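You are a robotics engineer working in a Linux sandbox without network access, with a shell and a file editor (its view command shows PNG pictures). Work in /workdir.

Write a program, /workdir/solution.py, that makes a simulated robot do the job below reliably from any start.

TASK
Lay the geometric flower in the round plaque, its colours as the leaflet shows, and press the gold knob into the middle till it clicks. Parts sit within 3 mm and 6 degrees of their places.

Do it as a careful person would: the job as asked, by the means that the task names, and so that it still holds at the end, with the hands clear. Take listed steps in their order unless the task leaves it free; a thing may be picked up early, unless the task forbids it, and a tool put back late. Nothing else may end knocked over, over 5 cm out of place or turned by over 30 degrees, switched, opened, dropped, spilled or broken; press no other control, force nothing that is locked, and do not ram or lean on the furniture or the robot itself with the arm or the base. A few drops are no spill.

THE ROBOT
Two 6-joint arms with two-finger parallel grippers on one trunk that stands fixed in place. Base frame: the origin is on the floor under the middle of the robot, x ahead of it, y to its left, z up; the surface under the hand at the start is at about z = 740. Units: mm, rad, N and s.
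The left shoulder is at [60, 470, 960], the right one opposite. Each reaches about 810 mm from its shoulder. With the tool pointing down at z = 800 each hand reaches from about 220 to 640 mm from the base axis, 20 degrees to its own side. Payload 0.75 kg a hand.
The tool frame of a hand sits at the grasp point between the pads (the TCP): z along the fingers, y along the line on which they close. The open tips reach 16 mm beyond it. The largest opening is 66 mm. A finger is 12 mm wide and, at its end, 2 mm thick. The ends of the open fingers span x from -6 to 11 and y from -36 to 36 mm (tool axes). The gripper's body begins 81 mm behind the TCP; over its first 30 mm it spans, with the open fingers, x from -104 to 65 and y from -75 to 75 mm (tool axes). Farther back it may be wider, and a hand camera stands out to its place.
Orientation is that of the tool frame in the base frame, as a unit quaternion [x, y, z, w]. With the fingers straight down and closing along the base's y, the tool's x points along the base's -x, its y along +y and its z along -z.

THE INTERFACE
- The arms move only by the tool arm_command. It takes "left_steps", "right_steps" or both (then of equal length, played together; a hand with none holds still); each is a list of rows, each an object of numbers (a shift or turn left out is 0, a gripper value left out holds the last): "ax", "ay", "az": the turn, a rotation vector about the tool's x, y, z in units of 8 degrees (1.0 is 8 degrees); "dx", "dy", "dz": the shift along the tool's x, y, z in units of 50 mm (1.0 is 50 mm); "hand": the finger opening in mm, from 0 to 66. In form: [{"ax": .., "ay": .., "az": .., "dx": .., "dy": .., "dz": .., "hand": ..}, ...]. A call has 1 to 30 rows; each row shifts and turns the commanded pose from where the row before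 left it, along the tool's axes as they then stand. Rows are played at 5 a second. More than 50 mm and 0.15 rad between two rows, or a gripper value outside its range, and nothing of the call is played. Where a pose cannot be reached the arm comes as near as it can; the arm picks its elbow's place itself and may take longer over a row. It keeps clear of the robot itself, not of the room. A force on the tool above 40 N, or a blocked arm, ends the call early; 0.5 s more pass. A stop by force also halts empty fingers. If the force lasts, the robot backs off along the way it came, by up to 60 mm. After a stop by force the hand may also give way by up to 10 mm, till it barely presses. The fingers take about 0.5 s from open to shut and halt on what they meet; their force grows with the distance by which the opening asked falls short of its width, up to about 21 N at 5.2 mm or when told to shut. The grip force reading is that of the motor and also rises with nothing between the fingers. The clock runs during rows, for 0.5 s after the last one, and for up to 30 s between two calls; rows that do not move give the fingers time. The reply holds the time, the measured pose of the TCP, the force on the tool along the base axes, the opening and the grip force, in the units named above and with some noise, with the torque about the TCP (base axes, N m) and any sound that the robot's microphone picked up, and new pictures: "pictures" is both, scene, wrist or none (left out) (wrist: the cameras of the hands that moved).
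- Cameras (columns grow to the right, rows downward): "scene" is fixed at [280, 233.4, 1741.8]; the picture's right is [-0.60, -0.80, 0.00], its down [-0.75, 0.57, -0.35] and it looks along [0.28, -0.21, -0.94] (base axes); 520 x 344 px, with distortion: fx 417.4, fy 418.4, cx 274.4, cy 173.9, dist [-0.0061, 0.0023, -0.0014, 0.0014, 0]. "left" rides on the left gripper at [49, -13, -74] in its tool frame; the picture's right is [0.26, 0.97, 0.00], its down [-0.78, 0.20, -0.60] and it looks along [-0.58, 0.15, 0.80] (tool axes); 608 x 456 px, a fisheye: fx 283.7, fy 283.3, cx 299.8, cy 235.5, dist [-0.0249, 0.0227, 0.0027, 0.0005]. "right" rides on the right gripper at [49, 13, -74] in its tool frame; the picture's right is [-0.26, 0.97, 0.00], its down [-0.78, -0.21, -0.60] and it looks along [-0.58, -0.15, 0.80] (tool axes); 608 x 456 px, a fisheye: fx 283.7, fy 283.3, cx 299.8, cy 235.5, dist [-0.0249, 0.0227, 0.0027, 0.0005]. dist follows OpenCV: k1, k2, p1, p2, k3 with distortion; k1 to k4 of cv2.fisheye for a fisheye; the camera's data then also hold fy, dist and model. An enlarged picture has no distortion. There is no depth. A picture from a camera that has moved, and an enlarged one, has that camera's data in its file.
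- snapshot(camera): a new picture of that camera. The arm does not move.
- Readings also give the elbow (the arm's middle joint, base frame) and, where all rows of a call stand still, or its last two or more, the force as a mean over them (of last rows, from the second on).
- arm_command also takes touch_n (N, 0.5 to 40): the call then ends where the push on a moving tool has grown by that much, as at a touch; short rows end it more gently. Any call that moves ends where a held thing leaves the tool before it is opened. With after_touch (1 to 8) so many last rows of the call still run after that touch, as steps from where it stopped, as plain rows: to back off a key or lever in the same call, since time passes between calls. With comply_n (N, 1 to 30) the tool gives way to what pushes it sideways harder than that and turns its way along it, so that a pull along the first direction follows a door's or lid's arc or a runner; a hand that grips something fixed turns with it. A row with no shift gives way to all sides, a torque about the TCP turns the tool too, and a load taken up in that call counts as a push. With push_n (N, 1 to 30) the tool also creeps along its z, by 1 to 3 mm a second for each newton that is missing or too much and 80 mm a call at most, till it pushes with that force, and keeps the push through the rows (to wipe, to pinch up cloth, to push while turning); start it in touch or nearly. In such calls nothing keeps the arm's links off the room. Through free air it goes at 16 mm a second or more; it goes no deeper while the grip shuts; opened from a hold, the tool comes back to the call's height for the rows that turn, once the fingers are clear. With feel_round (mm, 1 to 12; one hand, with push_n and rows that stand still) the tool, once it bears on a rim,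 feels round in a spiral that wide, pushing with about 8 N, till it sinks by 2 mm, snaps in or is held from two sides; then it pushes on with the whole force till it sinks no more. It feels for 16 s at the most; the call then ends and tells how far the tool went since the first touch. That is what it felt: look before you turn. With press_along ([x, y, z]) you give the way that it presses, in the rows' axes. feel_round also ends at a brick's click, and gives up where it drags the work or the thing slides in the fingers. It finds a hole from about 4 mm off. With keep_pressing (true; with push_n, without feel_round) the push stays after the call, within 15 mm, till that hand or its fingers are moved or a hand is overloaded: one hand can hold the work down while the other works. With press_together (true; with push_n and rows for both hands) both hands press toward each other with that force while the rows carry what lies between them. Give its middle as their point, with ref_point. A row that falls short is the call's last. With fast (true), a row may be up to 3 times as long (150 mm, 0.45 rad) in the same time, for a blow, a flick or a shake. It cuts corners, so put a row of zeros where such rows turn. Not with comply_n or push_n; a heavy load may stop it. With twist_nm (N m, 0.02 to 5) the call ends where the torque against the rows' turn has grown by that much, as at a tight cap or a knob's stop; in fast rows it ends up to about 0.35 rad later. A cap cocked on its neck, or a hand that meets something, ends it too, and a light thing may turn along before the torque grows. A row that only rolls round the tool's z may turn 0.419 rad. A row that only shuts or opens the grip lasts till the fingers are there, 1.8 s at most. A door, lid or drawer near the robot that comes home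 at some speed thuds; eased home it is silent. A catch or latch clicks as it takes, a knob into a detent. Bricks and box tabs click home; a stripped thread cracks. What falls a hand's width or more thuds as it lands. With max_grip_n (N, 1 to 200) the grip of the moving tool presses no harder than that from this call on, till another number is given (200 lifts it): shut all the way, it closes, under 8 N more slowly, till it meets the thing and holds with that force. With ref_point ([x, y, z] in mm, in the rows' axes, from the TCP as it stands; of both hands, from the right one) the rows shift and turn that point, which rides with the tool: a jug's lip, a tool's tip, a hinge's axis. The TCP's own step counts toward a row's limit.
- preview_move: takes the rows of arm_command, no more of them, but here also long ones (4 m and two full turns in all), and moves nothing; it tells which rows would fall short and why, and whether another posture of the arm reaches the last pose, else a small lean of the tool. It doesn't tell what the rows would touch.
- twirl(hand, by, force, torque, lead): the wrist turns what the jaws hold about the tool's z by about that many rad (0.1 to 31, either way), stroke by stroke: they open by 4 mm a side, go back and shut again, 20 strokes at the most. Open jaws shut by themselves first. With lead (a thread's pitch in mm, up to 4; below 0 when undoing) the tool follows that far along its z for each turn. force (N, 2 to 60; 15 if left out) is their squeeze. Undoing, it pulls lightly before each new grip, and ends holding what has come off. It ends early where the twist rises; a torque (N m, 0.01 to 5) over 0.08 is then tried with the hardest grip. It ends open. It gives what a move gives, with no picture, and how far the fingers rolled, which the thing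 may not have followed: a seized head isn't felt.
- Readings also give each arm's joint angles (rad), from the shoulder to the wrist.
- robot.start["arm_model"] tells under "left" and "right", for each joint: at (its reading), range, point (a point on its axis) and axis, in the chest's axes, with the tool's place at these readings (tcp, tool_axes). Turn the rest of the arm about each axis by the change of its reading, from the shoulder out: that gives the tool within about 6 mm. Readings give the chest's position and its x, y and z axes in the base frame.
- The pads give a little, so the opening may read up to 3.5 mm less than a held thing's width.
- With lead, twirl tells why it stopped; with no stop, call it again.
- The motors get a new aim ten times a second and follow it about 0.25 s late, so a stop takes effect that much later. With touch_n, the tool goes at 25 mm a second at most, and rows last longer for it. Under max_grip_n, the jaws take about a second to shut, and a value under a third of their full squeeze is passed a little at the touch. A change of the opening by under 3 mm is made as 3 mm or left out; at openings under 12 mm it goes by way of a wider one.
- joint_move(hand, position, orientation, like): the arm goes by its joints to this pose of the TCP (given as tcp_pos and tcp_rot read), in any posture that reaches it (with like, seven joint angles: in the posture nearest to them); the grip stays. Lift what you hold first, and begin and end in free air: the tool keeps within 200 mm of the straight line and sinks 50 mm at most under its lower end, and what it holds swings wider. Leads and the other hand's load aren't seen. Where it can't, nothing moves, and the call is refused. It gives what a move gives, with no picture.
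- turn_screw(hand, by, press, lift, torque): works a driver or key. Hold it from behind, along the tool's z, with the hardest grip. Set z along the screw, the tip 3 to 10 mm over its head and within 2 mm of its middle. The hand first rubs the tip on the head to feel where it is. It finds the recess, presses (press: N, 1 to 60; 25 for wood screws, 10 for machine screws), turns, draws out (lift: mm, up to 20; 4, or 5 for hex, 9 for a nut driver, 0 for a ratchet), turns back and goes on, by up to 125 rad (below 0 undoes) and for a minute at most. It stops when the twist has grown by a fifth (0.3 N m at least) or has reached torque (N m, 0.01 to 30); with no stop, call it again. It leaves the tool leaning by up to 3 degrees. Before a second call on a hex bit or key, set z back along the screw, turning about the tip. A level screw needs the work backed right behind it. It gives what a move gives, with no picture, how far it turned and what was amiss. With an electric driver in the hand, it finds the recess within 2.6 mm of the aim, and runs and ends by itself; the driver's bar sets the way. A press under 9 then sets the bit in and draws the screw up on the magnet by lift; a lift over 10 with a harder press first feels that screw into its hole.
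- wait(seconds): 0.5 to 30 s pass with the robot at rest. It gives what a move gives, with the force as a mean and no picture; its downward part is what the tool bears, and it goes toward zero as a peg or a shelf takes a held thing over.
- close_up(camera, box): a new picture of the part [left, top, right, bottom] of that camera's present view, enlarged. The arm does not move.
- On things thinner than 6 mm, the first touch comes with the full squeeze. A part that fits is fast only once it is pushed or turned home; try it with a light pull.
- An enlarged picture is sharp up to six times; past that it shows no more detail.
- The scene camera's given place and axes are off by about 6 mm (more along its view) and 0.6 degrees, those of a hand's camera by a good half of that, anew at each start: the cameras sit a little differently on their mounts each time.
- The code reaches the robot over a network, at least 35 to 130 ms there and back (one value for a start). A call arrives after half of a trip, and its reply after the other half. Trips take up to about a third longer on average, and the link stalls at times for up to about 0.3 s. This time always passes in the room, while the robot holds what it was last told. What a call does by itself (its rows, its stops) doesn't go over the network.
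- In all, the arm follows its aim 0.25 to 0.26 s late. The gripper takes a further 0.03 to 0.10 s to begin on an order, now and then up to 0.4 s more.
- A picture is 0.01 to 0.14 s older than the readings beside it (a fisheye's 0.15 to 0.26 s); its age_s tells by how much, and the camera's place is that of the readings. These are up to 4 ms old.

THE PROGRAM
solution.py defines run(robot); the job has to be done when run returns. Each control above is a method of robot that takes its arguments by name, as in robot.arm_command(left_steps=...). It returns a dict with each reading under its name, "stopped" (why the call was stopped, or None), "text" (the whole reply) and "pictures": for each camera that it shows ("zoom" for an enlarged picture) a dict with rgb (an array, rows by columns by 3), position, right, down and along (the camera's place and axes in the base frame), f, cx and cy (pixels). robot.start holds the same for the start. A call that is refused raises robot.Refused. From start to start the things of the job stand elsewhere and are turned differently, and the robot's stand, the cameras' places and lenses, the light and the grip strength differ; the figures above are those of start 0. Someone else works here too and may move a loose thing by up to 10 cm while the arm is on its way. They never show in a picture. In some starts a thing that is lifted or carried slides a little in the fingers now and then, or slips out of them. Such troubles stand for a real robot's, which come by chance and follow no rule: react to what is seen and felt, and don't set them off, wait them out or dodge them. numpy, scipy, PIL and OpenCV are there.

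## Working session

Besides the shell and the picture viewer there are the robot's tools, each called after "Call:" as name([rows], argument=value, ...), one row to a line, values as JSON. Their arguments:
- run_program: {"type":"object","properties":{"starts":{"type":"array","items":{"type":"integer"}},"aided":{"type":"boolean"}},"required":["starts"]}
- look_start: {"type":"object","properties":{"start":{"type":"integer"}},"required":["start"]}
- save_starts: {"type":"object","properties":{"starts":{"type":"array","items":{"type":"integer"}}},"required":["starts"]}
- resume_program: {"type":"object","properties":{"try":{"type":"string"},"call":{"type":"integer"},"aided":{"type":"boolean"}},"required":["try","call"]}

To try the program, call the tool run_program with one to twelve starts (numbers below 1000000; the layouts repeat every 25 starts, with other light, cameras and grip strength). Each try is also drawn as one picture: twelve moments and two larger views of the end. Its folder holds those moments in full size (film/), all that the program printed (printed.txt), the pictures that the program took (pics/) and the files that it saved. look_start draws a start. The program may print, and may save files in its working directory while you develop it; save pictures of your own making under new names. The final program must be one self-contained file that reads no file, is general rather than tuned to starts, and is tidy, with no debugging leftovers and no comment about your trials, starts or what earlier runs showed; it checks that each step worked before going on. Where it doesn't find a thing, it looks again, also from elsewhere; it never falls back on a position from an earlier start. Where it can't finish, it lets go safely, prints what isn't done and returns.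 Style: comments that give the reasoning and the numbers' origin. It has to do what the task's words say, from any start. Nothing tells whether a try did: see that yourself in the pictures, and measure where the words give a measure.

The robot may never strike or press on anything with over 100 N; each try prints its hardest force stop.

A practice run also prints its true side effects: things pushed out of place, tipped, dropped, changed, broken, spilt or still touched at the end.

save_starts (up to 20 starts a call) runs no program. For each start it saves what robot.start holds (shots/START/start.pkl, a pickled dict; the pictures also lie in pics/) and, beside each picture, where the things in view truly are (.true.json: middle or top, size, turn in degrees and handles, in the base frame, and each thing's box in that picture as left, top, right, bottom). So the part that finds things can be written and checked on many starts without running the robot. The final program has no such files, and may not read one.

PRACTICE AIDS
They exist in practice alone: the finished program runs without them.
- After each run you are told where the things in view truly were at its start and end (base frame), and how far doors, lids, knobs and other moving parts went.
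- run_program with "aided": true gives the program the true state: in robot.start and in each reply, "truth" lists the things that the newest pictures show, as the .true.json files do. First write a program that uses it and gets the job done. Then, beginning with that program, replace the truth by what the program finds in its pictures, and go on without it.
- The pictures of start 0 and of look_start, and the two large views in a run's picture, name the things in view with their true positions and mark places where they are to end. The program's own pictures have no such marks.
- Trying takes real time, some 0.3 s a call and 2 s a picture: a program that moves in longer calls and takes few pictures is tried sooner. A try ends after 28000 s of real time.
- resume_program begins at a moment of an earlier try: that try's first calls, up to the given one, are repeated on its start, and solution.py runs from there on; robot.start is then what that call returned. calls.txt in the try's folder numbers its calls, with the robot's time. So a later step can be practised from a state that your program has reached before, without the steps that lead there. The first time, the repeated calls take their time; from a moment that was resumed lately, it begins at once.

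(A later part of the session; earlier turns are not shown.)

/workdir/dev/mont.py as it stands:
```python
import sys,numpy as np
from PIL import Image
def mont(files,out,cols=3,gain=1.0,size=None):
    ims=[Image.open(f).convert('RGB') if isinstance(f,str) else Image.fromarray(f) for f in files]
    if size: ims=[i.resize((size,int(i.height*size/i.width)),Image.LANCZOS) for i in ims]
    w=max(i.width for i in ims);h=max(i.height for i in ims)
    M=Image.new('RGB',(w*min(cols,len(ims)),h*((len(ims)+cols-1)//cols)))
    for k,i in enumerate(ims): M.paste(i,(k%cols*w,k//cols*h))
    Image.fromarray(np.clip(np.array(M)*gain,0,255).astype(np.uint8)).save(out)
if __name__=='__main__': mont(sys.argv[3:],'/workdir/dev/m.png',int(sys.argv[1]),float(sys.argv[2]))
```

```bash
cd /workdir/dev; ls; wc -l src/*; cat build.py; cat S.py; cat dbg.py; cat x3.py
```

```text
M.pkl
S.py
_all.py
acc.pkl
acc2.pkl
build.py
cam.py
dbg.py
e1.py
e2.py
e3.py
e4.py
k1.py
k1.txt
k2.py
k3.py
kin_006_start13.pkl
kin_006_start4.pkl
m.png
mont.py
mot.py
pf.py
pf2.py
pl1.py
r.png
rect.py
sheet.py
sheet0.png
sheet18.png
sheet9.png
src
t.py
x1.py
x2.py
x3.py
z.png
  112 src/10_geom.py
   46 src/20_shapes.py
  130 src/30_plaque.py
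  176 src/40_parts.py
  209 src/50_arm.py
   87 src/55_calib.py
   73 src/60_scene.py
  182 src/70_job.py
 1015 total
import glob,sys
def source(upto=99,extra=()):
    fs=[f for f in sorted(glob.glob('/workdir/dev/src/*.py')) if int(f.split('/')[-1][:2])<=upto]
    return '\n\n\n'.join(open(f).read().strip('\n') for f in fs+list(extra))+'\n'
if __name__=='__main__':
    a=sys.argv[1:]; upto=int(a[0]) if a else 99
    s=source(upto,a[1:]); compile(s,'solution.py','exec')
    open('/workdir/solution.py','w').write(s)
import build as _b, pickle, json, time, glob, sys
from PIL import Image
from mont import mont
_s=_b.source(); open('/workdir/dev/_all.py','w').write(_s)
exec(compile(_s,'/workdir/dev/_all.py','exec'))
np.set_printoptions(precision=2,suppress=True,linewidth=200)
def eul(P): return np.degrees(Rotation.from_matrix(P.R).as_euler('xyz'))
def unplain(v):
    if isinstance(v,tuple) and len(v) and isinstance(v[0],str) and v[0]=='Pose': return Pose(v[1],v[2])
    if isinstance(v,tuple) and len(v) and isinstance(v[0],str) and v[0]=='Picture':
        p=Picture.__new__(Picture); p.__dict__.update({k:unplain(x) for k,x in v[1].items()}); return p
    if isinstance(v,list): return [unplain(x) for x in v]
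    if isinstance(v,dict): return {k:unplain(x) for k,x in v.items()}
    return v
def load(run): return unplain(pickle.load(open(f'/workdir/runs/{run}/log.pkl','rb')))
def truth_of(n):
    out={}
    for c in ('scene','left','right'):
        t=json.load(open(f'/workdir/shots/{n}/pics/000_{c}.true.json')); t=t['things'] if isinstance(t,dict) else t
        for x in t: out[(x['name'],tuple(x['centre']))]=x
    return list(out.values())
def overlay(pic,kind,pose,im=None,col=(255,0,255),up=1):
    im=(pic.rgb.copy() if up==1 else cv2.resize(pic.rgb,None,fx=up,fy=up,interpolation=cv2.INTER_CUBIC)) if im is None else im
    c=kind.silhouette(pose.inv().p); pts=np.vstack([np.linspace(a,b,5) for a,b in zip(c,np.roll(c,-1,0))])
    uv=(pic.pixels(pose(pts))+.5)*up-.5; cv2.polylines(im,[np.int32(uv*16)],True,col,1,cv2.LINE_AA,4); return im
KN={k.name:k for k in KINDS}
import pickle
LOG = []
class Spy:
    def __init__(s, robot):
        s.r = robot; s.start = robot.start; s.Refused = robot.Refused; s.n = 0; s.t = 0; s.truth = robot.start.get('truth')
    def __getattr__(s, name):
        f = getattr(s.r, name)
        def g(**kw):
            r = f(**kw); s.n += 1; s.t = r.get('time_s', s.t)
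            if r.get('truth'): s.truth = r['truth']
            if r.get('stopped'): print('   STOPPED', s.n, name, r['stopped'])
            odd = [l for l in r['text'].split('\n') if not l.startswith(('left_', 'right_', 'time_s', 'chest', 'left joints', 'right joints', 'stopped', 'taken')) and 'it has an f' not in l and l.strip()]
            if odd and name != 'preview_move': print('   TEXT', s.n, odd)
            return r
        return g
def f1(v): return np.round(np.asarray(v, float), 1).tolist()
def f2(v): return np.round(np.asarray(v, float), 2).tolist()
def eul(P): return np.degrees(Rotation.from_matrix(P.R).as_euler('xyz'))
def plain(v):
    if isinstance(v, Pose): return ('Pose', v.R, v.p)
    if isinstance(v, Picture): return ('Picture', {k: plain(x) for k, x in v.__dict__.items() if k in ('rgb','pose','focal','middle','fisheye','dist','read','tool')})
    if isinstance(v, (list, tuple)): return [plain(x) for x in v]
    if isinstance(v, dict): return {k: plain(x) for k, x in v.items()}
    return v
def keep(tag, **kw): LOG.append(dict(tag=tag, **plain(kw)))
def dump(): pickle.dump(LOG, open('log.pkl', 'wb'))
def sight(job, arm, kind, held, tag=None):
    pic = arm.look(); plaque = see_plaque(pic, job.plaque, (0, 25))
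    z = arm.look(CLOSE_VIEW); h, share = measure_held(z, kind, held)
    if tag: keep(tag, pic=pic, zoom=z, held=h, plaque=plaque, name=kind.name)
    return plaque, h, share
def rel(pocket, part):
    r = pocket.inv() @ part
    return str(f2(r.p)) + str(f1(np.degrees(turn_vector(r.R))))
def trial(job, arm, kind, held, index, mode, off):
    place = POCKETS[index][1]; opts = []
    for flip in (0, math.pi)[:kind.turns]:
        pk = job.plaque @ place @ Pose.flat(0, 0, 0, flip)
        nose = -1 if kind.turns == 1 or pk.R[:, 0] @ (arm.shoulder - pk.p) < 0 else 1
        tilt = 0 if mode == 'flat' else TILT
        hover = Pose(turn(EY * tilt * nose), [-2.5 * nose * (tilt > 0) + off[0], off[1], 4.5 if tilt else 2.5])
        if arm.reaches(pk @ held.inv(), 0.05) and arm.reaches(pk @ hover @ held.inv(), 0.05): opts.append((abs(arm.roll(pk @ held.inv())), flip, nose, hover))
    if not opts: return held
    _, flip, nose, hover = min(opts, key=lambda o: o[0]); place = place @ Pose.flat(0, 0, 0, flip)
    t0 = job.robot.t
    job.travel(arm, job.plaque @ place @ hover @ held.inv())
    arm.move((job.plaque @ place @ hover @ held.inv()).shifted(EZ * 4), step=15, rest=3)
    o = ''
    for k in range(4):
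        plaque, held, share = sight(job, arm, kind, held)
        job.plaque = flattened(plaque); pk = plaque @ place
        e = (pk @ hover).inv() @ arm.pose @ held; er = np.degrees(turn_vector(e.R))
        o += f' {f1(e.p)}{f1(er)}'
        if np.linalg.norm(e.p[:2]) < 0.6 and abs(e.p[2]) < 1.2 and abs(er[2]) < 0.5: break
        if k < 3: arm.come_down(pk @ hover @ held.inv())
    print(kind.name[:4], index, mode, off, 'servo', o)
    now = pk.inv() @ arm.pose @ held
    aimf = lambda P: arm.aim_for(pk @ P @ held.inv())
    if mode == 'flat':
        ways = [Pose(p=[off[0], off[1], z]) for z in (0, -2, -5, -8, -10)]
        arm.play([aimf(P) for P in ways], rest=3)
    else:
        R = hover.R; x, y = hover.p[:2]
        ways = [Pose(R, [x, y, 2]), Pose(R, [x, y, -1]), Pose(R, [x, y, -1]), Pose(R, [x + 2.5 * nose, y, -1]), Pose(R, [x + 5 * nose, y, -1]), Pose(R, [x + 5 * nose, y, -1])]
        last = [Pose(turn(EY * TILT * nose * s), [x + (5 if s > 0 else 2.5) * nose, y, z]) for s, z in ((.7, -3), (.4, -5), (.1, -7), (0, -9), (0, -10))]
        A, B = [aimf(P) for P in ways], [aimf(P) for P in last]
        arm.play(A, rest=2); print('      mid', rel(pk, arm.pose @ held), f1(arm.force))
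        arm.play(B, rest=3)
    before = rel(pk, arm.pose @ held); F = arm.force
    plaque, h2, share = sight(job, arm, kind, held, 'in')
    r = (plaque @ place).inv() @ arm.pose @ h2
    print('   ->', 'OK ' if r.p[2] < -4.5 else 'BAD', before, 'seen', rel(plaque @ place, arm.pose @ h2), round(share, 2), 'F', f1(F), 'moved', f1(plaque.p - (pk @ place.inv()).p), 't', round(job.robot.t - t0))
    job.lift(arm)
    return h2
def run(robot):
    robot = Spy(robot); job = Job(robot); rng = np.random.default_rng(1)
    try:
        job.survey(); goal = job.working_place(); print('plaque', f1(job.plaque.p), 'goal', goal, len(job.loose))
        job.draw_plaque(goal); job.survey(); print('plaque', f1(job.plaque.p), math.degrees(job.plaque.yaw), robot.t)
        for arm, kind, idx in ((job.left, TEAL, range(6)), (job.right, BLUE, range(6, 12))):
            job.use(arm)
            if not arm.calibrated: calibrate(arm, job.plaque)
            pose = min((p for k, p in job.loose if k is kind), key=lambda p: np.linalg.norm(p.p - arm.shoulder))
            job.travel(arm, arm.reaching(pose.p + EZ * 65), 66); arm.play([], rest=3)
            pose = job.find(arm, kind, pose)
            flip = 0 if abs(wrap(pose.yaw - arm.bearing(pose.p))) < 1.6 else math.pi
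            held = job.pick(arm, kind, pose, grasp_pose(flip, -0.2))
            for index in idx:
                for mode in ('flat', 'tilt'):
                    a = rng.uniform(0, 6.3)
                    for off in ((0, 0), f1(1.0 * level(a)[:2])):
                        held = trial(job, arm, kind, held, index, mode, off)
            arm.move(raised(pose @ grasp_pose(flip, -0.2), 810), pose @ grasp_pose(flip, -0.2).shifted(-EZ * 4)); arm.set_grip(55)
    finally: dump()
```

```bash
cd /workdir; cat runs/013_start13/printed.txt | cut -c1-220
```

```text
plaque [511.9, -9.2, 762.0] goal [362. -15.] 13
left dq [-1.25, -0.25, 0.42, 3.02, -0.69, 1.1] shift [-1.7, 0.9, -2.0] cam [0.22, 0.07, 0.0] [0.1, 2.3, 0.3] res [0.6, 0.7, 0.6, 0.8, 0.5, 0.3] pressed 14.4 [162.6, 166.5, 161.0]
right dq [-0.55, -0.73, 1.13, 0.85, -1.36, 2.81] shift [-5.7, 5.7, -2.1] cam [-0.02, 0.18, 0.0] [0.4, -0.8, -5.9] res [1.3, 0.6, 1.0, 0.7, 0.9, 0.4] pressed 21.8 [149.2, 155.0, 144.4]
   slide [460.4, -6.3, 0.0] [(755.3, [-1.5, -2.2, 4.9], [-5.1, 4.0, 2.5]), (755.4, [-0.3, -1.1, 3.9], [-2.9, -3.9, 4.3])]
   slide [446.4, -6.0, 0.0] [(755.6, [14.3, 2.6, 5.2], [12.0, -7.2, 3.1]), (756.2, [15.4, -2.8, 4.6], [11.7, 8.2, 3.0])]
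   slide [417.6, -7.4, 0.0] [(756.0, [15.8, 3.3, 5.6], [10.5, -6.5, 2.0]), (756.4, [16.7, -2.6, 4.9], [11.0, 7.2, 2.4])]
   slide [389.3, -8.7, 0.0] [(756.5, [18.1, 3.6, 6.1], [10.8, -6.2, 2.9]), (756.8, [18.0, -2.0, 5.4], [11.2, 5.7, 2.5])]
   slide [360.6, -9.8, 0.0] [(756.4, [19.2, 4.1, 6.0], [11.0, -6.3, 3.3]), (757.1, [19.7, -1.9, 5.8], [11.3, 5.5, 4.4])]
   slide [332.1, -11.4, 0.0] [(756.9, [21.1, 4.1, 6.5], [10.2, -3.4, 5.9]), (757.5, [21.1, -2.1, 6.2], [10.6, 6.2, 4.8])]
   slide [304.6, -12.3, 0.0] [(757.2, [23.1, 4.2, 6.8], [11.0, -5.7, 3.1]), (757.7, [23.2, -2.1, 6.5], [10.7, 5.0, 6.1])]
plaque [364.9, -16.0, 762.0] 25.606316586974813 120.9
   pick err [-1.5, -0.1, -1.0]
teal 0 flat (0, 0) servo  [1.0, 1.5, 11.1][0.4, 1.1, -0.0] [-1.0, -1.5, -2.1][-0.4, -0.2, 0.4] [0.2, 0.8, 2.0][-0.1, -0.1, -0.4] [0.3, 0.3, 0.1][-0.0, 0.4, 0.1]
   -> OK  [-0.7, 0.63, -6.55][0.2, -0.1, -0.1] seen [-0.86, 0.34, -6.65][-0.0, 1.6, -0.6] 0.8 F [-2.5, 4.2, 7.0] moved [0.2, -0.1, -0.2] t 13
teal 0 flat [-1.0, -0.1] servo  [0.1, 4.5, 9.3][-0.0, -0.9, -0.5] [0.8, -0.8, -1.2][0.0, -0.2, 0.2] [0.6, 0.6, 1.6][-0.1, 0.1, 0.3] [-0.5, 0.7, -0.2][0.2, 0.2, -0.7]
   -> BAD [-1.29, 2.33, -0.74][0.7, -0.2, 0.0] seen [-1.39, 2.05, -0.49][0.5, 0.6, -0.0] 0.8 F [-8.8, 11.2, 12.2] moved [0.1, -0.1, -0.1] t 12
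teal 0 tilt (0, 0) servo  [-1.0, 1.1, 6.4][0.2, -0.3, 0.4] [1.7, -0.6, 1.5][-0.2, -0.1, -0.3] [-0.2, 0.4, -0.1][0.5, 0.0, 0.2]
      mid [-1.58, 0.74, -0.97][0.2, 5.3, -0.1] [-3.0, 5.1, 0.5]
   -> BAD [-1.1, 1.04, -1.72][-0.1, -0.0, -0.1] seen [-0.79, 0.56, -1.56][-0.1, -0.1, 0.0] 0.84 F [-3.3, 5.6, 10.1] moved [0.4, -0.3, -0.0] t 12
teal 0 tilt [1.0, -0.3] servo  [-1.5, 1.1, 8.1][0.3, 0.1, -0.1] [0.8, 0.9, 1.9][0.4, 0.1, 0.1] [1.2, -2.1, -2.1][-0.5, -1.8, 0.2] [0.4, 1.5, 1.1][0.2, 0.5, -0.2]
      mid [-1.6, -0.14, -4.62][0.4, 5.1, 0.0] [6.1, -5.2, 4.4]
   -> OK  [-0.25, 0.65, -6.29][0.3, -0.1, -0.2] seen [-0.54, 0.2, -6.28][-0.2, 0.6, -0.8] 0.84 F [-3.6, 4.0, 7.4] moved [0.0, -0.2, -0.3] t 14
teal 1 flat (0, 0) servo  [-2.9, -4.5, 11.6][-0.1, -0.1, -0.0] [-0.4, 2.5, -1.4][-0.1, -0.1, -0.2] [1.6, 0.9, -1.1][0.2, -0.1, -0.1] [-0.4, -0.0, 0.3][0.0, -0.7, 0.5]
   -> BAD [-2.54, -2.97, 0.04][-0.2, 0.4, 0.6] seen [-2.64, -2.79, -0.07][-0.2, -0.0, 0.2] 0.89 F [-3.6, 2.9, 14.3] moved [0.3, -0.1, -0.2] t 16
teal 1 flat [0.6, 0.8] servo  [-1.7, -2.4, 10.5][-0.4, 0.8, 0.1] [0.5, 3.7, -2.8][0.6, -0.0, -0.4] [0.1, -0.9, 1.4][0.1, 0.1, 0.5] [0.4, 1.1, -2.0][0.2, 0.1, -0.2]
   -> OK  [-0.83, -0.67, -6.22][-0.3, 0.2, -0.3] seen [-0.67, -0.69, -5.38][-0.5, 0.3, -0.1] 0.89 F [-4.8, 5.6, 4.8] moved [-0.1, 0.1, -0.4] t 12
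teal 1 tilt (0, 0) servo  [-4.7, -1.5, 9.5][-0.0, 0.9, -1.1] [2.5, 1.7, -1.5][-0.0, 0.1, 0.4] [0.1, 0.0, -0.7][0.2, -0.8, -0.0]
      mid [-0.56, 0.16, -4.18][-0.1, 5.4, -0.1] [3.5, -6.1, 0.6]
   -> OK  [-0.66, -0.98, -6.22][0.3, 0.5, 0.1] seen [-0.07, -1.06, -5.08][0.1, -0.7, 0.6] 0.86 F [-6.6, 7.9, 6.2] moved [-0.2, -0.0, -0.2] t 12
teal 1 tilt [1.0, -0.3] servo  [-5.0, -2.0, 9.0][0.0, 3.0, -1.5] [2.3, 1.4, -0.8][0.3, 0.1, 0.6] [-0.8, -1.2, 1.0][-0.1, 0.2, -0.1] [-0.3, 1.1, -1.3][-0.0, -0.6, 0.3]
      mid [0.13, -0.51, -4.17][-0.2, 5.1, -0.2] [4.5, -8.3, 3.5]
   -> OK  [0.14, -0.74, -5.6][-0.0, 0.6, -0.3] seen [-0.01, -0.73, -5.89][-0.0, 0.1, -0.5] 0.84 F [-4.8, 6.6, 6.9] moved [0.0, 0.1, 0.2] t 14
teal 2 flat (0, 0) servo  [-1.8, 1.3, 11.0][0.3, 1.4, -0.3] [1.9, -0.6, -2.5][-0.5, 0.1, -0.0] [0.8, -0.7, -1.3][0.0, -0.1, -0.1] [-0.1, 0.2, 1.8][0.1, -0.9, 0.5]
   -> BAD [-3.06, 0.8, -0.5][0.5, 0.0, -0.3] seen [-2.9, 0.62, -0.42][0.7, 0.6, -0.4] 0.84 F [-3.2, 6.2, 11.7] moved [0.1, -0.3, 0.0] t 14
teal 2 flat [-0.4, 0.9] servo  [-2.8, -0.3, 9.7][0.3, 0.5, 0.1] [2.8, 0.4, -2.0][-0.3, 0.2, -0.1] [1.2, 0.2, -0.5][-0.3, -0.0, -0.0] [0.5, 0.3, -0.8][0.1, -0.0, 0.1]
   -> BAD [-1.98, -0.05, -3.07][0.3, 0.0, 0.0] seen [-1.2, 0.14, -1.66][0.1, -0.2, 0.6] 0.84 F [-5.8, 8.9, 9.7] moved [0.3, -0.1, -0.5] t 12
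teal 2 tilt (0, 0) servo  [-3.6, -0.0, 8.6][0.3, 2.1, -0.0] [3.7, -0.3, -2.0][-0.3, 0.0, -0.4] [-2.7, 1.0, 3.1][0.5, 0.7, -0.0] [3.4, -0.6, -1.5][-0.2, -2.3, 0.2]
      mid [-2.81, -0.19, -2.55][0.5, 5.5, 0.6] [5.0, -7.3, 5.9]
   -> OK  [-1.48, 0.09, -5.0][0.3, -0.0, 0.0] seen [-1.21, -0.05, -4.68][0.2, 0.7, 0.3] 0.88 F [-5.7, 10.8, 8.4] moved [0.1, -0.3, 0.2] t 14
teal 2 tilt [-0.9, 0.5] servo  [-4.0, -0.1, 9.4][-0.1, 3.4, -0.3] [2.9, -0.2, -2.5][-0.8, -1.1, 0.5] [0.4, 0.1, 1.5][0.3, 0.1, -0.6] [-1.3, 0.5, 0.3][0.1, -0.0, 0.1]
      mid [-0.48, -1.19, -4.81][0.2, 5.0, 0.2] [4.9, -8.1, 4.5]
   -> BAD [-1.24, 0.34, -5.09][0.2, 0.1, -0.2] seen [-0.96, 0.25, -4.35][-0.3, -0.0, 0.3] 0.92 F [-5.8, 9.1, 7.8] moved [0.0, -0.1, -0.4] t 14
teal 3 flat (0, 0) servo  [1.7, -1.9, 9.0][0.5, 0.1, 0.3] [-2.0, 1.5, -2.2][-0.0, 2.7, -0.6] [0.1, -0.2, 0.6][0.3, -0.2, 0.5]
   -> OK  [-0.36, -1.52, -5.11][-0.5, 0.2, -0.2] seen [-0.52, -1.28, -4.76][-0.7, -0.1, 0.1] 0.86 F [-2.0, 2.2, 8.7] moved [0.4, 0.0, -0.0] t 13
teal 3 flat [0.5, -0.9] servo  [-1.9, -1.2, 8.7][0.3, -0.4, 0.2] [0.9, 1.6, -1.8][0.1, 0.2, 0.0] [0.7, -0.6, 0.7][0.3, -1.7, -0.1] [0.3, 0.1, -0.2][0.2, 0.6, 0.2]
   -> BAD [1.24, -3.47, -0.64][-0.5, 0.1, -0.2] seen [0.98, -3.17, 0.03][-0.6, 1.3, -0.5] 0.94 F [-5.3, 10.9, 12.7] moved [0.1, -0.2, -0.5] t 12
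teal 3 tilt (0, 0) servo  [-1.5, -1.8, 10.5][-0.3, 0.3, -0.6] [0.9, 2.2, -1.7][0.1, -0.7, 0.4] [1.0, 0.5, -0.3][0.3, -0.2, 0.3] [-1.0, -2.1, 0.6][-0.6, -0.3, -0.2]
      mid [0.31, -0.42, -1.11][-0.3, 5.2, 0.1] [0.8, -2.5, 2.1]
   -> OK  [0.66, -0.79, -4.67][-0.2, 0.2, -0.1] seen [0.62, -0.59, -4.82][-0.1, -0.1, -0.0] 0.89 F [-3.9, 6.7, 7.9] moved [0.1, -0.1, 0.1] t 14
teal 3 tilt [-0.8, 0.5] servo  [-1.4, -3.1, 11.1][-0.3, 1.3, -0.3] [0.5, 3.3, -2.1][0.4, 0.0, 0.4] [-0.4, 0.9, -1.3][0.4, -1.4, 0.3] [0.4, -2.0, -0.4][-0.7, 0.4, -0.1]
      mid [-0.52, 0.15, -0.62][0.1, 5.5, -0.0] [0.3, -0.8, 1.1]
   -> BAD [0.28, -0.75, -4.77][-0.1, 0.4, -0.0] seen [0.31, -0.42, -4.45][-0.0, 0.3, 0.2] 0.92 F [-2.2, 6.6, 6.5] moved [0.2, -0.2, -0.2] t 14
teal 4 flat (0, 0) servo  [2.8, 0.3, 10.0][0.4, 1.1, -0.2] [-2.0, -1.3, -1.6][-0.3, -2.1, 0.4] [1.5, 1.2, 0.2][-0.0, -1.6, 0.2] [-2.1, -1.7, -2.0][-0.0, 3.5, -0.5]
   -> OK  [0.17, 0.36, -5.45][-0.3, -0.0, -0.5] seen [0.26, 0.11, -4.87][-0.5, -1.5, -0.2] 0.95 F [-5.0, 8.8, 13.4] moved [0.2, -0.2, -0.3] t 20
teal 4 flat [-0.9, -0.3] servo  [-0.3, 1.6, 8.8][-0.1, -0.5, -0.3] [-0.5, -3.3, -1.5][0.4, -2.5, -0.3] [-0.1, -0.2, -0.3][0.3, -0.6, 0.1]
   -> OK  [0.04, 0.47, -5.27][0.3, -0.7, -0.3] seen [-0.15, 0.17, -5.23][-0.2, -0.1, -0.5] 0.84 F [-5.2, 8.1, 7.8] moved [0.1, -0.1, -0.2] t 10
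teal 4 tilt (0, 0) servo  [3.0, 0.3, 10.0][0.5, -3.5, -0.5] [-3.0, -1.6, -3.8][0.1, -0.4, 0.5] [-0.1, 0.3, 0.6][0.4, 0.6, -0.0]
      mid [0.73, -0.34, -4.12][0.2, -5.3, -0.3] [3.6, -4.9, 4.6]
   -> OK  [0.08, 0.56, -5.87][0.2, -0.1, -0.5] seen [-0.18, -0.05, -5.84][-0.4, 0.2, -0.6] 0.82 F [-7.7, 12.7, 8.6] moved [0.4, -0.3, 0.1] t 12
teal 4 tilt [1.0, 0.2] servo  [2.0, -0.4, 9.5][0.4, -0.5, 0.0] [-1.7, -2.0, -1.8][0.2, 0.2, 0.1] [-1.4, 0.4, -0.8][-0.3, 0.4, 0.1] [0.5, -0.2, 1.0][0.5, 0.3, -0.1]
      mid [4.37, 0.6, -1.44][0.3, -5.9, -0.3] [3.2, -5.5, 3.9]
   -> BAD [1.36, 0.8, -1.84][0.2, -0.6, -0.5] seen [0.99, 0.26, -1.8][0.2, -0.7, -0.3] 0.9 F [-9.3, 16.9, 12.7] moved [0.5, -0.4, -0.1] t 14
teal 5 flat (0, 0) servo  [-0.0, 0.7, 9.6][-0.0, -0.8, 0.5] [-2.9, -0.7, -3.1][0.5, 0.9, -0.3] [1.4, 0.0, 2.1][-0.4, -0.3, -0.1] [0.0, 0.2, -0.7][0.4, -0.4, 0.4]
   -> OK  [0.95, -0.4, -5.5][-0.4, -0.3, -0.2] seen [0.21, -0.56, -5.6][-0.5, -0.1, -0.7] 0.98 F [-4.2, 6.6, 7.1] moved [0.4, -0.3, -0.2] t 22
teal 5 flat [0.0, -1.0] servo  [3.9, 0.6, 9.3][-0.1, -2.5, 0.2] [-3.7, -2.0, -1.4][0.3, 0.2, -0.2] [-0.6, 1.5, -1.8][0.2, 0.2, 0.6] [0.3, -0.7, 1.0][-0.0, 0.1, -0.3]
   -> BAD [1.28, -1.0, -1.89][-0.2, -0.1, -0.3] seen [0.95, -1.02, -1.54][-0.3, -0.7, -0.0] 0.94 F [-7.4, 10.3, 11.6] moved [0.5, -0.2, -0.0] t 12
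teal 5 tilt (0, 0) servo  [1.7, -1.0, 9.7][-0.2, 0.3, -0.5] [-3.4, 1.3, -2.2][0.2, 0.7, 0.0] [-0.5, -0.8, -0.8][0.4, -0.2, 0.1] [0.6, 0.7, -0.1][-0.2, -0.0, 0.2]
      mid [0.48, -0.11, -3.73][0.1, -5.2, -0.1] [0.7, -1.7, -0.1]
   -> OK  [0.34, -1.0, -6.44][0.0, -0.2, -0.0] seen [0.08, -0.91, -5.65][-0.0, -0.9, 0.1] 0.93 F [-8.0, 10.7, 7.1] moved [0.5, -0.3, -0.4] t 14
teal 5 tilt [-1.0, -0.2] servo  [2.0, 0.3, 8.4][-0.3, -1.0, -0.3] [-3.2, -1.2, -2.1][0.0, -0.6, 0.1] [-0.2, 0.9, -0.1][0.2, 0.9, 0.1] [-0.5, -0.5, -0.5][0.2, 0.3, 0.1]
      mid [0.13, 0.31, -4.21][-0.3, -5.6, -0.0] [3.3, -5.1, 2.6]
   -> OK  [0.4, -0.82, -6.43][-0.1, -0.4, -0.1] seen [0.3, -0.84, -6.04][-0.2, -0.9, -0.2] 0.97 F [-6.5, 8.5, 6.2] moved [0.2, -0.1, -0.1] t 14
   pick err [-0.1, -0.8, -0.6]
blue 7 flat (0, 0) servo  [-4.0, 2.1, 6.8][-0.1, 5.5, -0.4] [-3.4, -0.5, -1.6][0.6, 0.5, -1.0] [0.2, -1.1, 0.6][-0.1, -0.6, 1.1] [0.1, 0.8, -0.2][-0.1, -0.1, -0.2]
   -> OK  [0.09, -0.09, -4.77][0.1, 0.2, 0.1] seen [0.17, -0.28, -4.76][-0.2, 1.2, 0.3] 0.75 F [-4.1, -8.2, 9.1] moved [0.1, -0.2, 0.3] t 14
blue 7 flat [-0.3, 0.9] servo  [1.4, -1.8, 8.5][-0.5, -2.2, -0.0] [-1.7, 0.0, -3.8][0.6, -0.3, -1.4] [-1.7, 0.4, 0.5][-0.4, 0.5, 1.1] [0.4, -2.0, 1.5][-0.3, -0.2, -0.4]
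   -> OK  [0.17, -0.26, -5.09][-0.1, -0.1, -0.1] seen [0.19, -0.27, -4.76][-0.5, 1.1, 0.6] 0.71 F [-1.6, -3.9, 9.3] moved [0.2, -0.0, -0.2] t 12
blue 7 tilt (0, 0) servo  [1.8, -5.6, 8.4][-0.6, -3.1, -1.7] [-1.2, 2.5, -3.8][0.7, 0.5, 0.9] [0.2, -2.3, 0.4][-0.5, -3.3, -0.8] [-0.3, -0.4, -0.1][0.1, -0.5, 0.1]
      mid [1.82, -0.87, -1.2][-0.3, -5.2, 0.1] [2.0, 4.6, 6.3]
   -> OK  [-0.27, -0.73, -5.78][-0.4, 0.1, -0.2] seen [1.28, -0.4, -7.34][-0.5, 0.2, -0.5] 0.69 F [-5.9, -10.6, 5.8] moved [0.2, 0.1, 0.1] t 14
blue 7 tilt [-1.0, 0.3] servo  [-0.5, -2.2, 8.1][-0.4, 0.2, -0.7] [-2.3, 2.0, -1.1][0.8, -1.1, 0.9] [0.0, -0.4, -0.7][-0.2, 0.1, 0.0]
      mid [0.31, 0.33, -3.48][-0.3, -5.1, 0.1] [3.0, 7.5, 2.8]
   -> OK  [-0.31, -0.78, -6.18][-0.2, -0.3, -0.3] seen [1.07, -0.16, -7.29][-0.3, 0.4, -0.4] 0.69 F [-5.3, -10.6, 6.6] moved [0.5, 0.4, -0.3] t 12
blue 8 flat (0, 0) servo  [-4.8, -4.1, 8.4][-0.1, -4.5, -1.1] [1.6, 0.9, -0.5][0.1, -2.1, 0.9] [0.6, 1.6, -1.2][0.5, -0.5, 0.2] [-0.1, 0.3, 0.6][0.1, 0.6, 0.1]
   -> BAD [-1.1, -1.62, -1.41][-0.5, 0.4, 0.1] seen [-0.71, -1.44, -0.83][-0.5, -0.7, -0.6] 0.88 F [-3.0, -8.4, 15.1] moved [0.1, 0.3, -0.3] t 14
blue 8 flat [0.7, 0.7] servo  [-2.4, -1.0, 8.6][-0.2, 0.2, -0.1] [1.4, 3.8, -3.2][0.8, -1.1, 0.3] [-0.2, -1.2, 0.6][-0.3, 1.1, -0.1] [-0.3, 0.4, -0.9][0.2, -0.0, 0.3]
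   -> BAD [-1.21, -1.72, -1.02][-0.4, 0.3, 0.0] seen [-0.87, -1.77, -1.04][-0.4, -0.1, -0.5] 0.87 F [-1.4, -5.1, 15.6] moved [0.0, 0.1, 0.1] t 12
blue 8 tilt (0, 0) servo  [-0.5, -0.8, 8.6][-0.2, 0.4, -0.0] [0.8, 2.5, -2.1][0.6, -1.0, 0.4] [-0.5, 1.1, -1.3][0.1, -0.3, -0.1] [0.2, -0.5, 0.7][0.1, -0.8, 0.3]
      mid [0.61, -2.98, 0.83][-0.6, -5.1, -0.1] [-2.7, -4.5, 3.5]
   -> BAD [-4.99, -3.93, -1.53][-0.9, 0.3, -0.4] seen [-4.46, -3.76, -1.02][-0.9, 0.2, -1.5] 0.89 F [0.0, -2.5, 14.5] moved [0.2, 0.2, -0.1] t 14
blue 8 tilt [-0.8, 0.6] servo  [-0.8, -0.6, 8.4][-0.3, 0.6, 0.1] [0.7, 3.0, -0.7][0.5, -0.8, 0.3] [-0.4, 0.7, -1.6][0.3, 0.0, -0.2] [-0.4, 0.4, -0.7][0.3, -0.3, 0.2]
      mid [0.65, -1.17, 0.38][0.1, -5.3, -0.0] [-4.1, -7.4, 3.7]
   -> BAD [-2.34, -4.85, -1.77][-0.7, 0.2, 0.2] seen [-1.59, -4.69, -1.13][-0.6, -0.2, -0.5] 0.89 F [-1.4, -4.3, 13.0] moved [0.3, 0.3, -0.0] t 14
blue 10 flat (0, 0) servo  [-3.4, 1.3, 10.3][0.6, 0.0, 0.1] [3.0, -3.9, -3.0][-0.7, -0.8, -0.4] [-0.4, 2.1, 2.5][-0.1, 1.2, 0.2] [-0.3, -1.9, -2.7][-0.4, -0.9, 0.2]
   -> OK  [-0.67, 1.11, -5.88][0.1, -0.4, 0.1] seen [-0.12, 0.5, -6.74][-0.2, 0.1, 0.7] 0.85 F [-2.6, -4.9, 7.3] moved [0.2, 0.1, 0.1] t 20
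blue 10 flat [0.0, -1.0] servo  [-1.6, 3.6, 10.8][0.2, 0.8, -0.2] [1.4, -2.5, -2.9][-0.2, -1.0, 0.2] [-0.1, -0.1, 0.4][0.1, -0.2, -0.0]
   -> OK  [-0.25, 0.88, -6.04][0.4, -0.2, -0.2] seen [-0.17, 0.7, -5.96][0.2, 0.5, 0.1] 0.9 F [-2.1, -3.6, 7.4] moved [0.0, 0.1, -0.1] t 10
blue 10 tilt (0, 0) servo  [-1.1, 3.7, 10.3][0.7, -0.9, 0.3] [2.5, -3.5, -3.2][-0.7, -0.5, -0.2] [-1.3, 0.2, 0.8][0.1, 1.4, 0.4] [0.5, 1.0, -0.3][0.5, -1.3, 0.1]
      mid [-0.31, 0.79, -2.26][-0.0, -5.4, 0.2] [-3.8, -3.5, 0.3]
   -> OK  [-1.26, 1.22, -6.03][-0.4, -0.3, 0.5] seen [-0.39, 0.74, -6.81][-0.7, -0.6, 0.6] 0.84 F [-2.9, -5.1, 14.0] moved [0.0, 0.1, -0.2] t 14
blue 10 tilt [-0.2, 1.0] servo  [-1.9, 2.9, 10.6][0.8, 0.3, -0.2] [1.9, -2.9, -2.0][-0.5, 0.6, 0.2] [-0.8, -0.3, 0.1][0.1, -1.2, 0.4] [1.6, -0.0, -1.0][0.2, 0.4, -0.3]
      mid [0.19, 1.88, -1.64][-0.2, -5.5, 0.0] [-1.5, -2.9, 3.1]
   -> OK  [-0.95, 1.23, -6.11][-0.1, -0.7, 0.4] seen [-0.36, 0.47, -6.8][-0.4, -0.1, 0.5] 0.84 F [-4.4, -6.3, 14.1] moved [0.3, 0.1, -0.3] t 14
```

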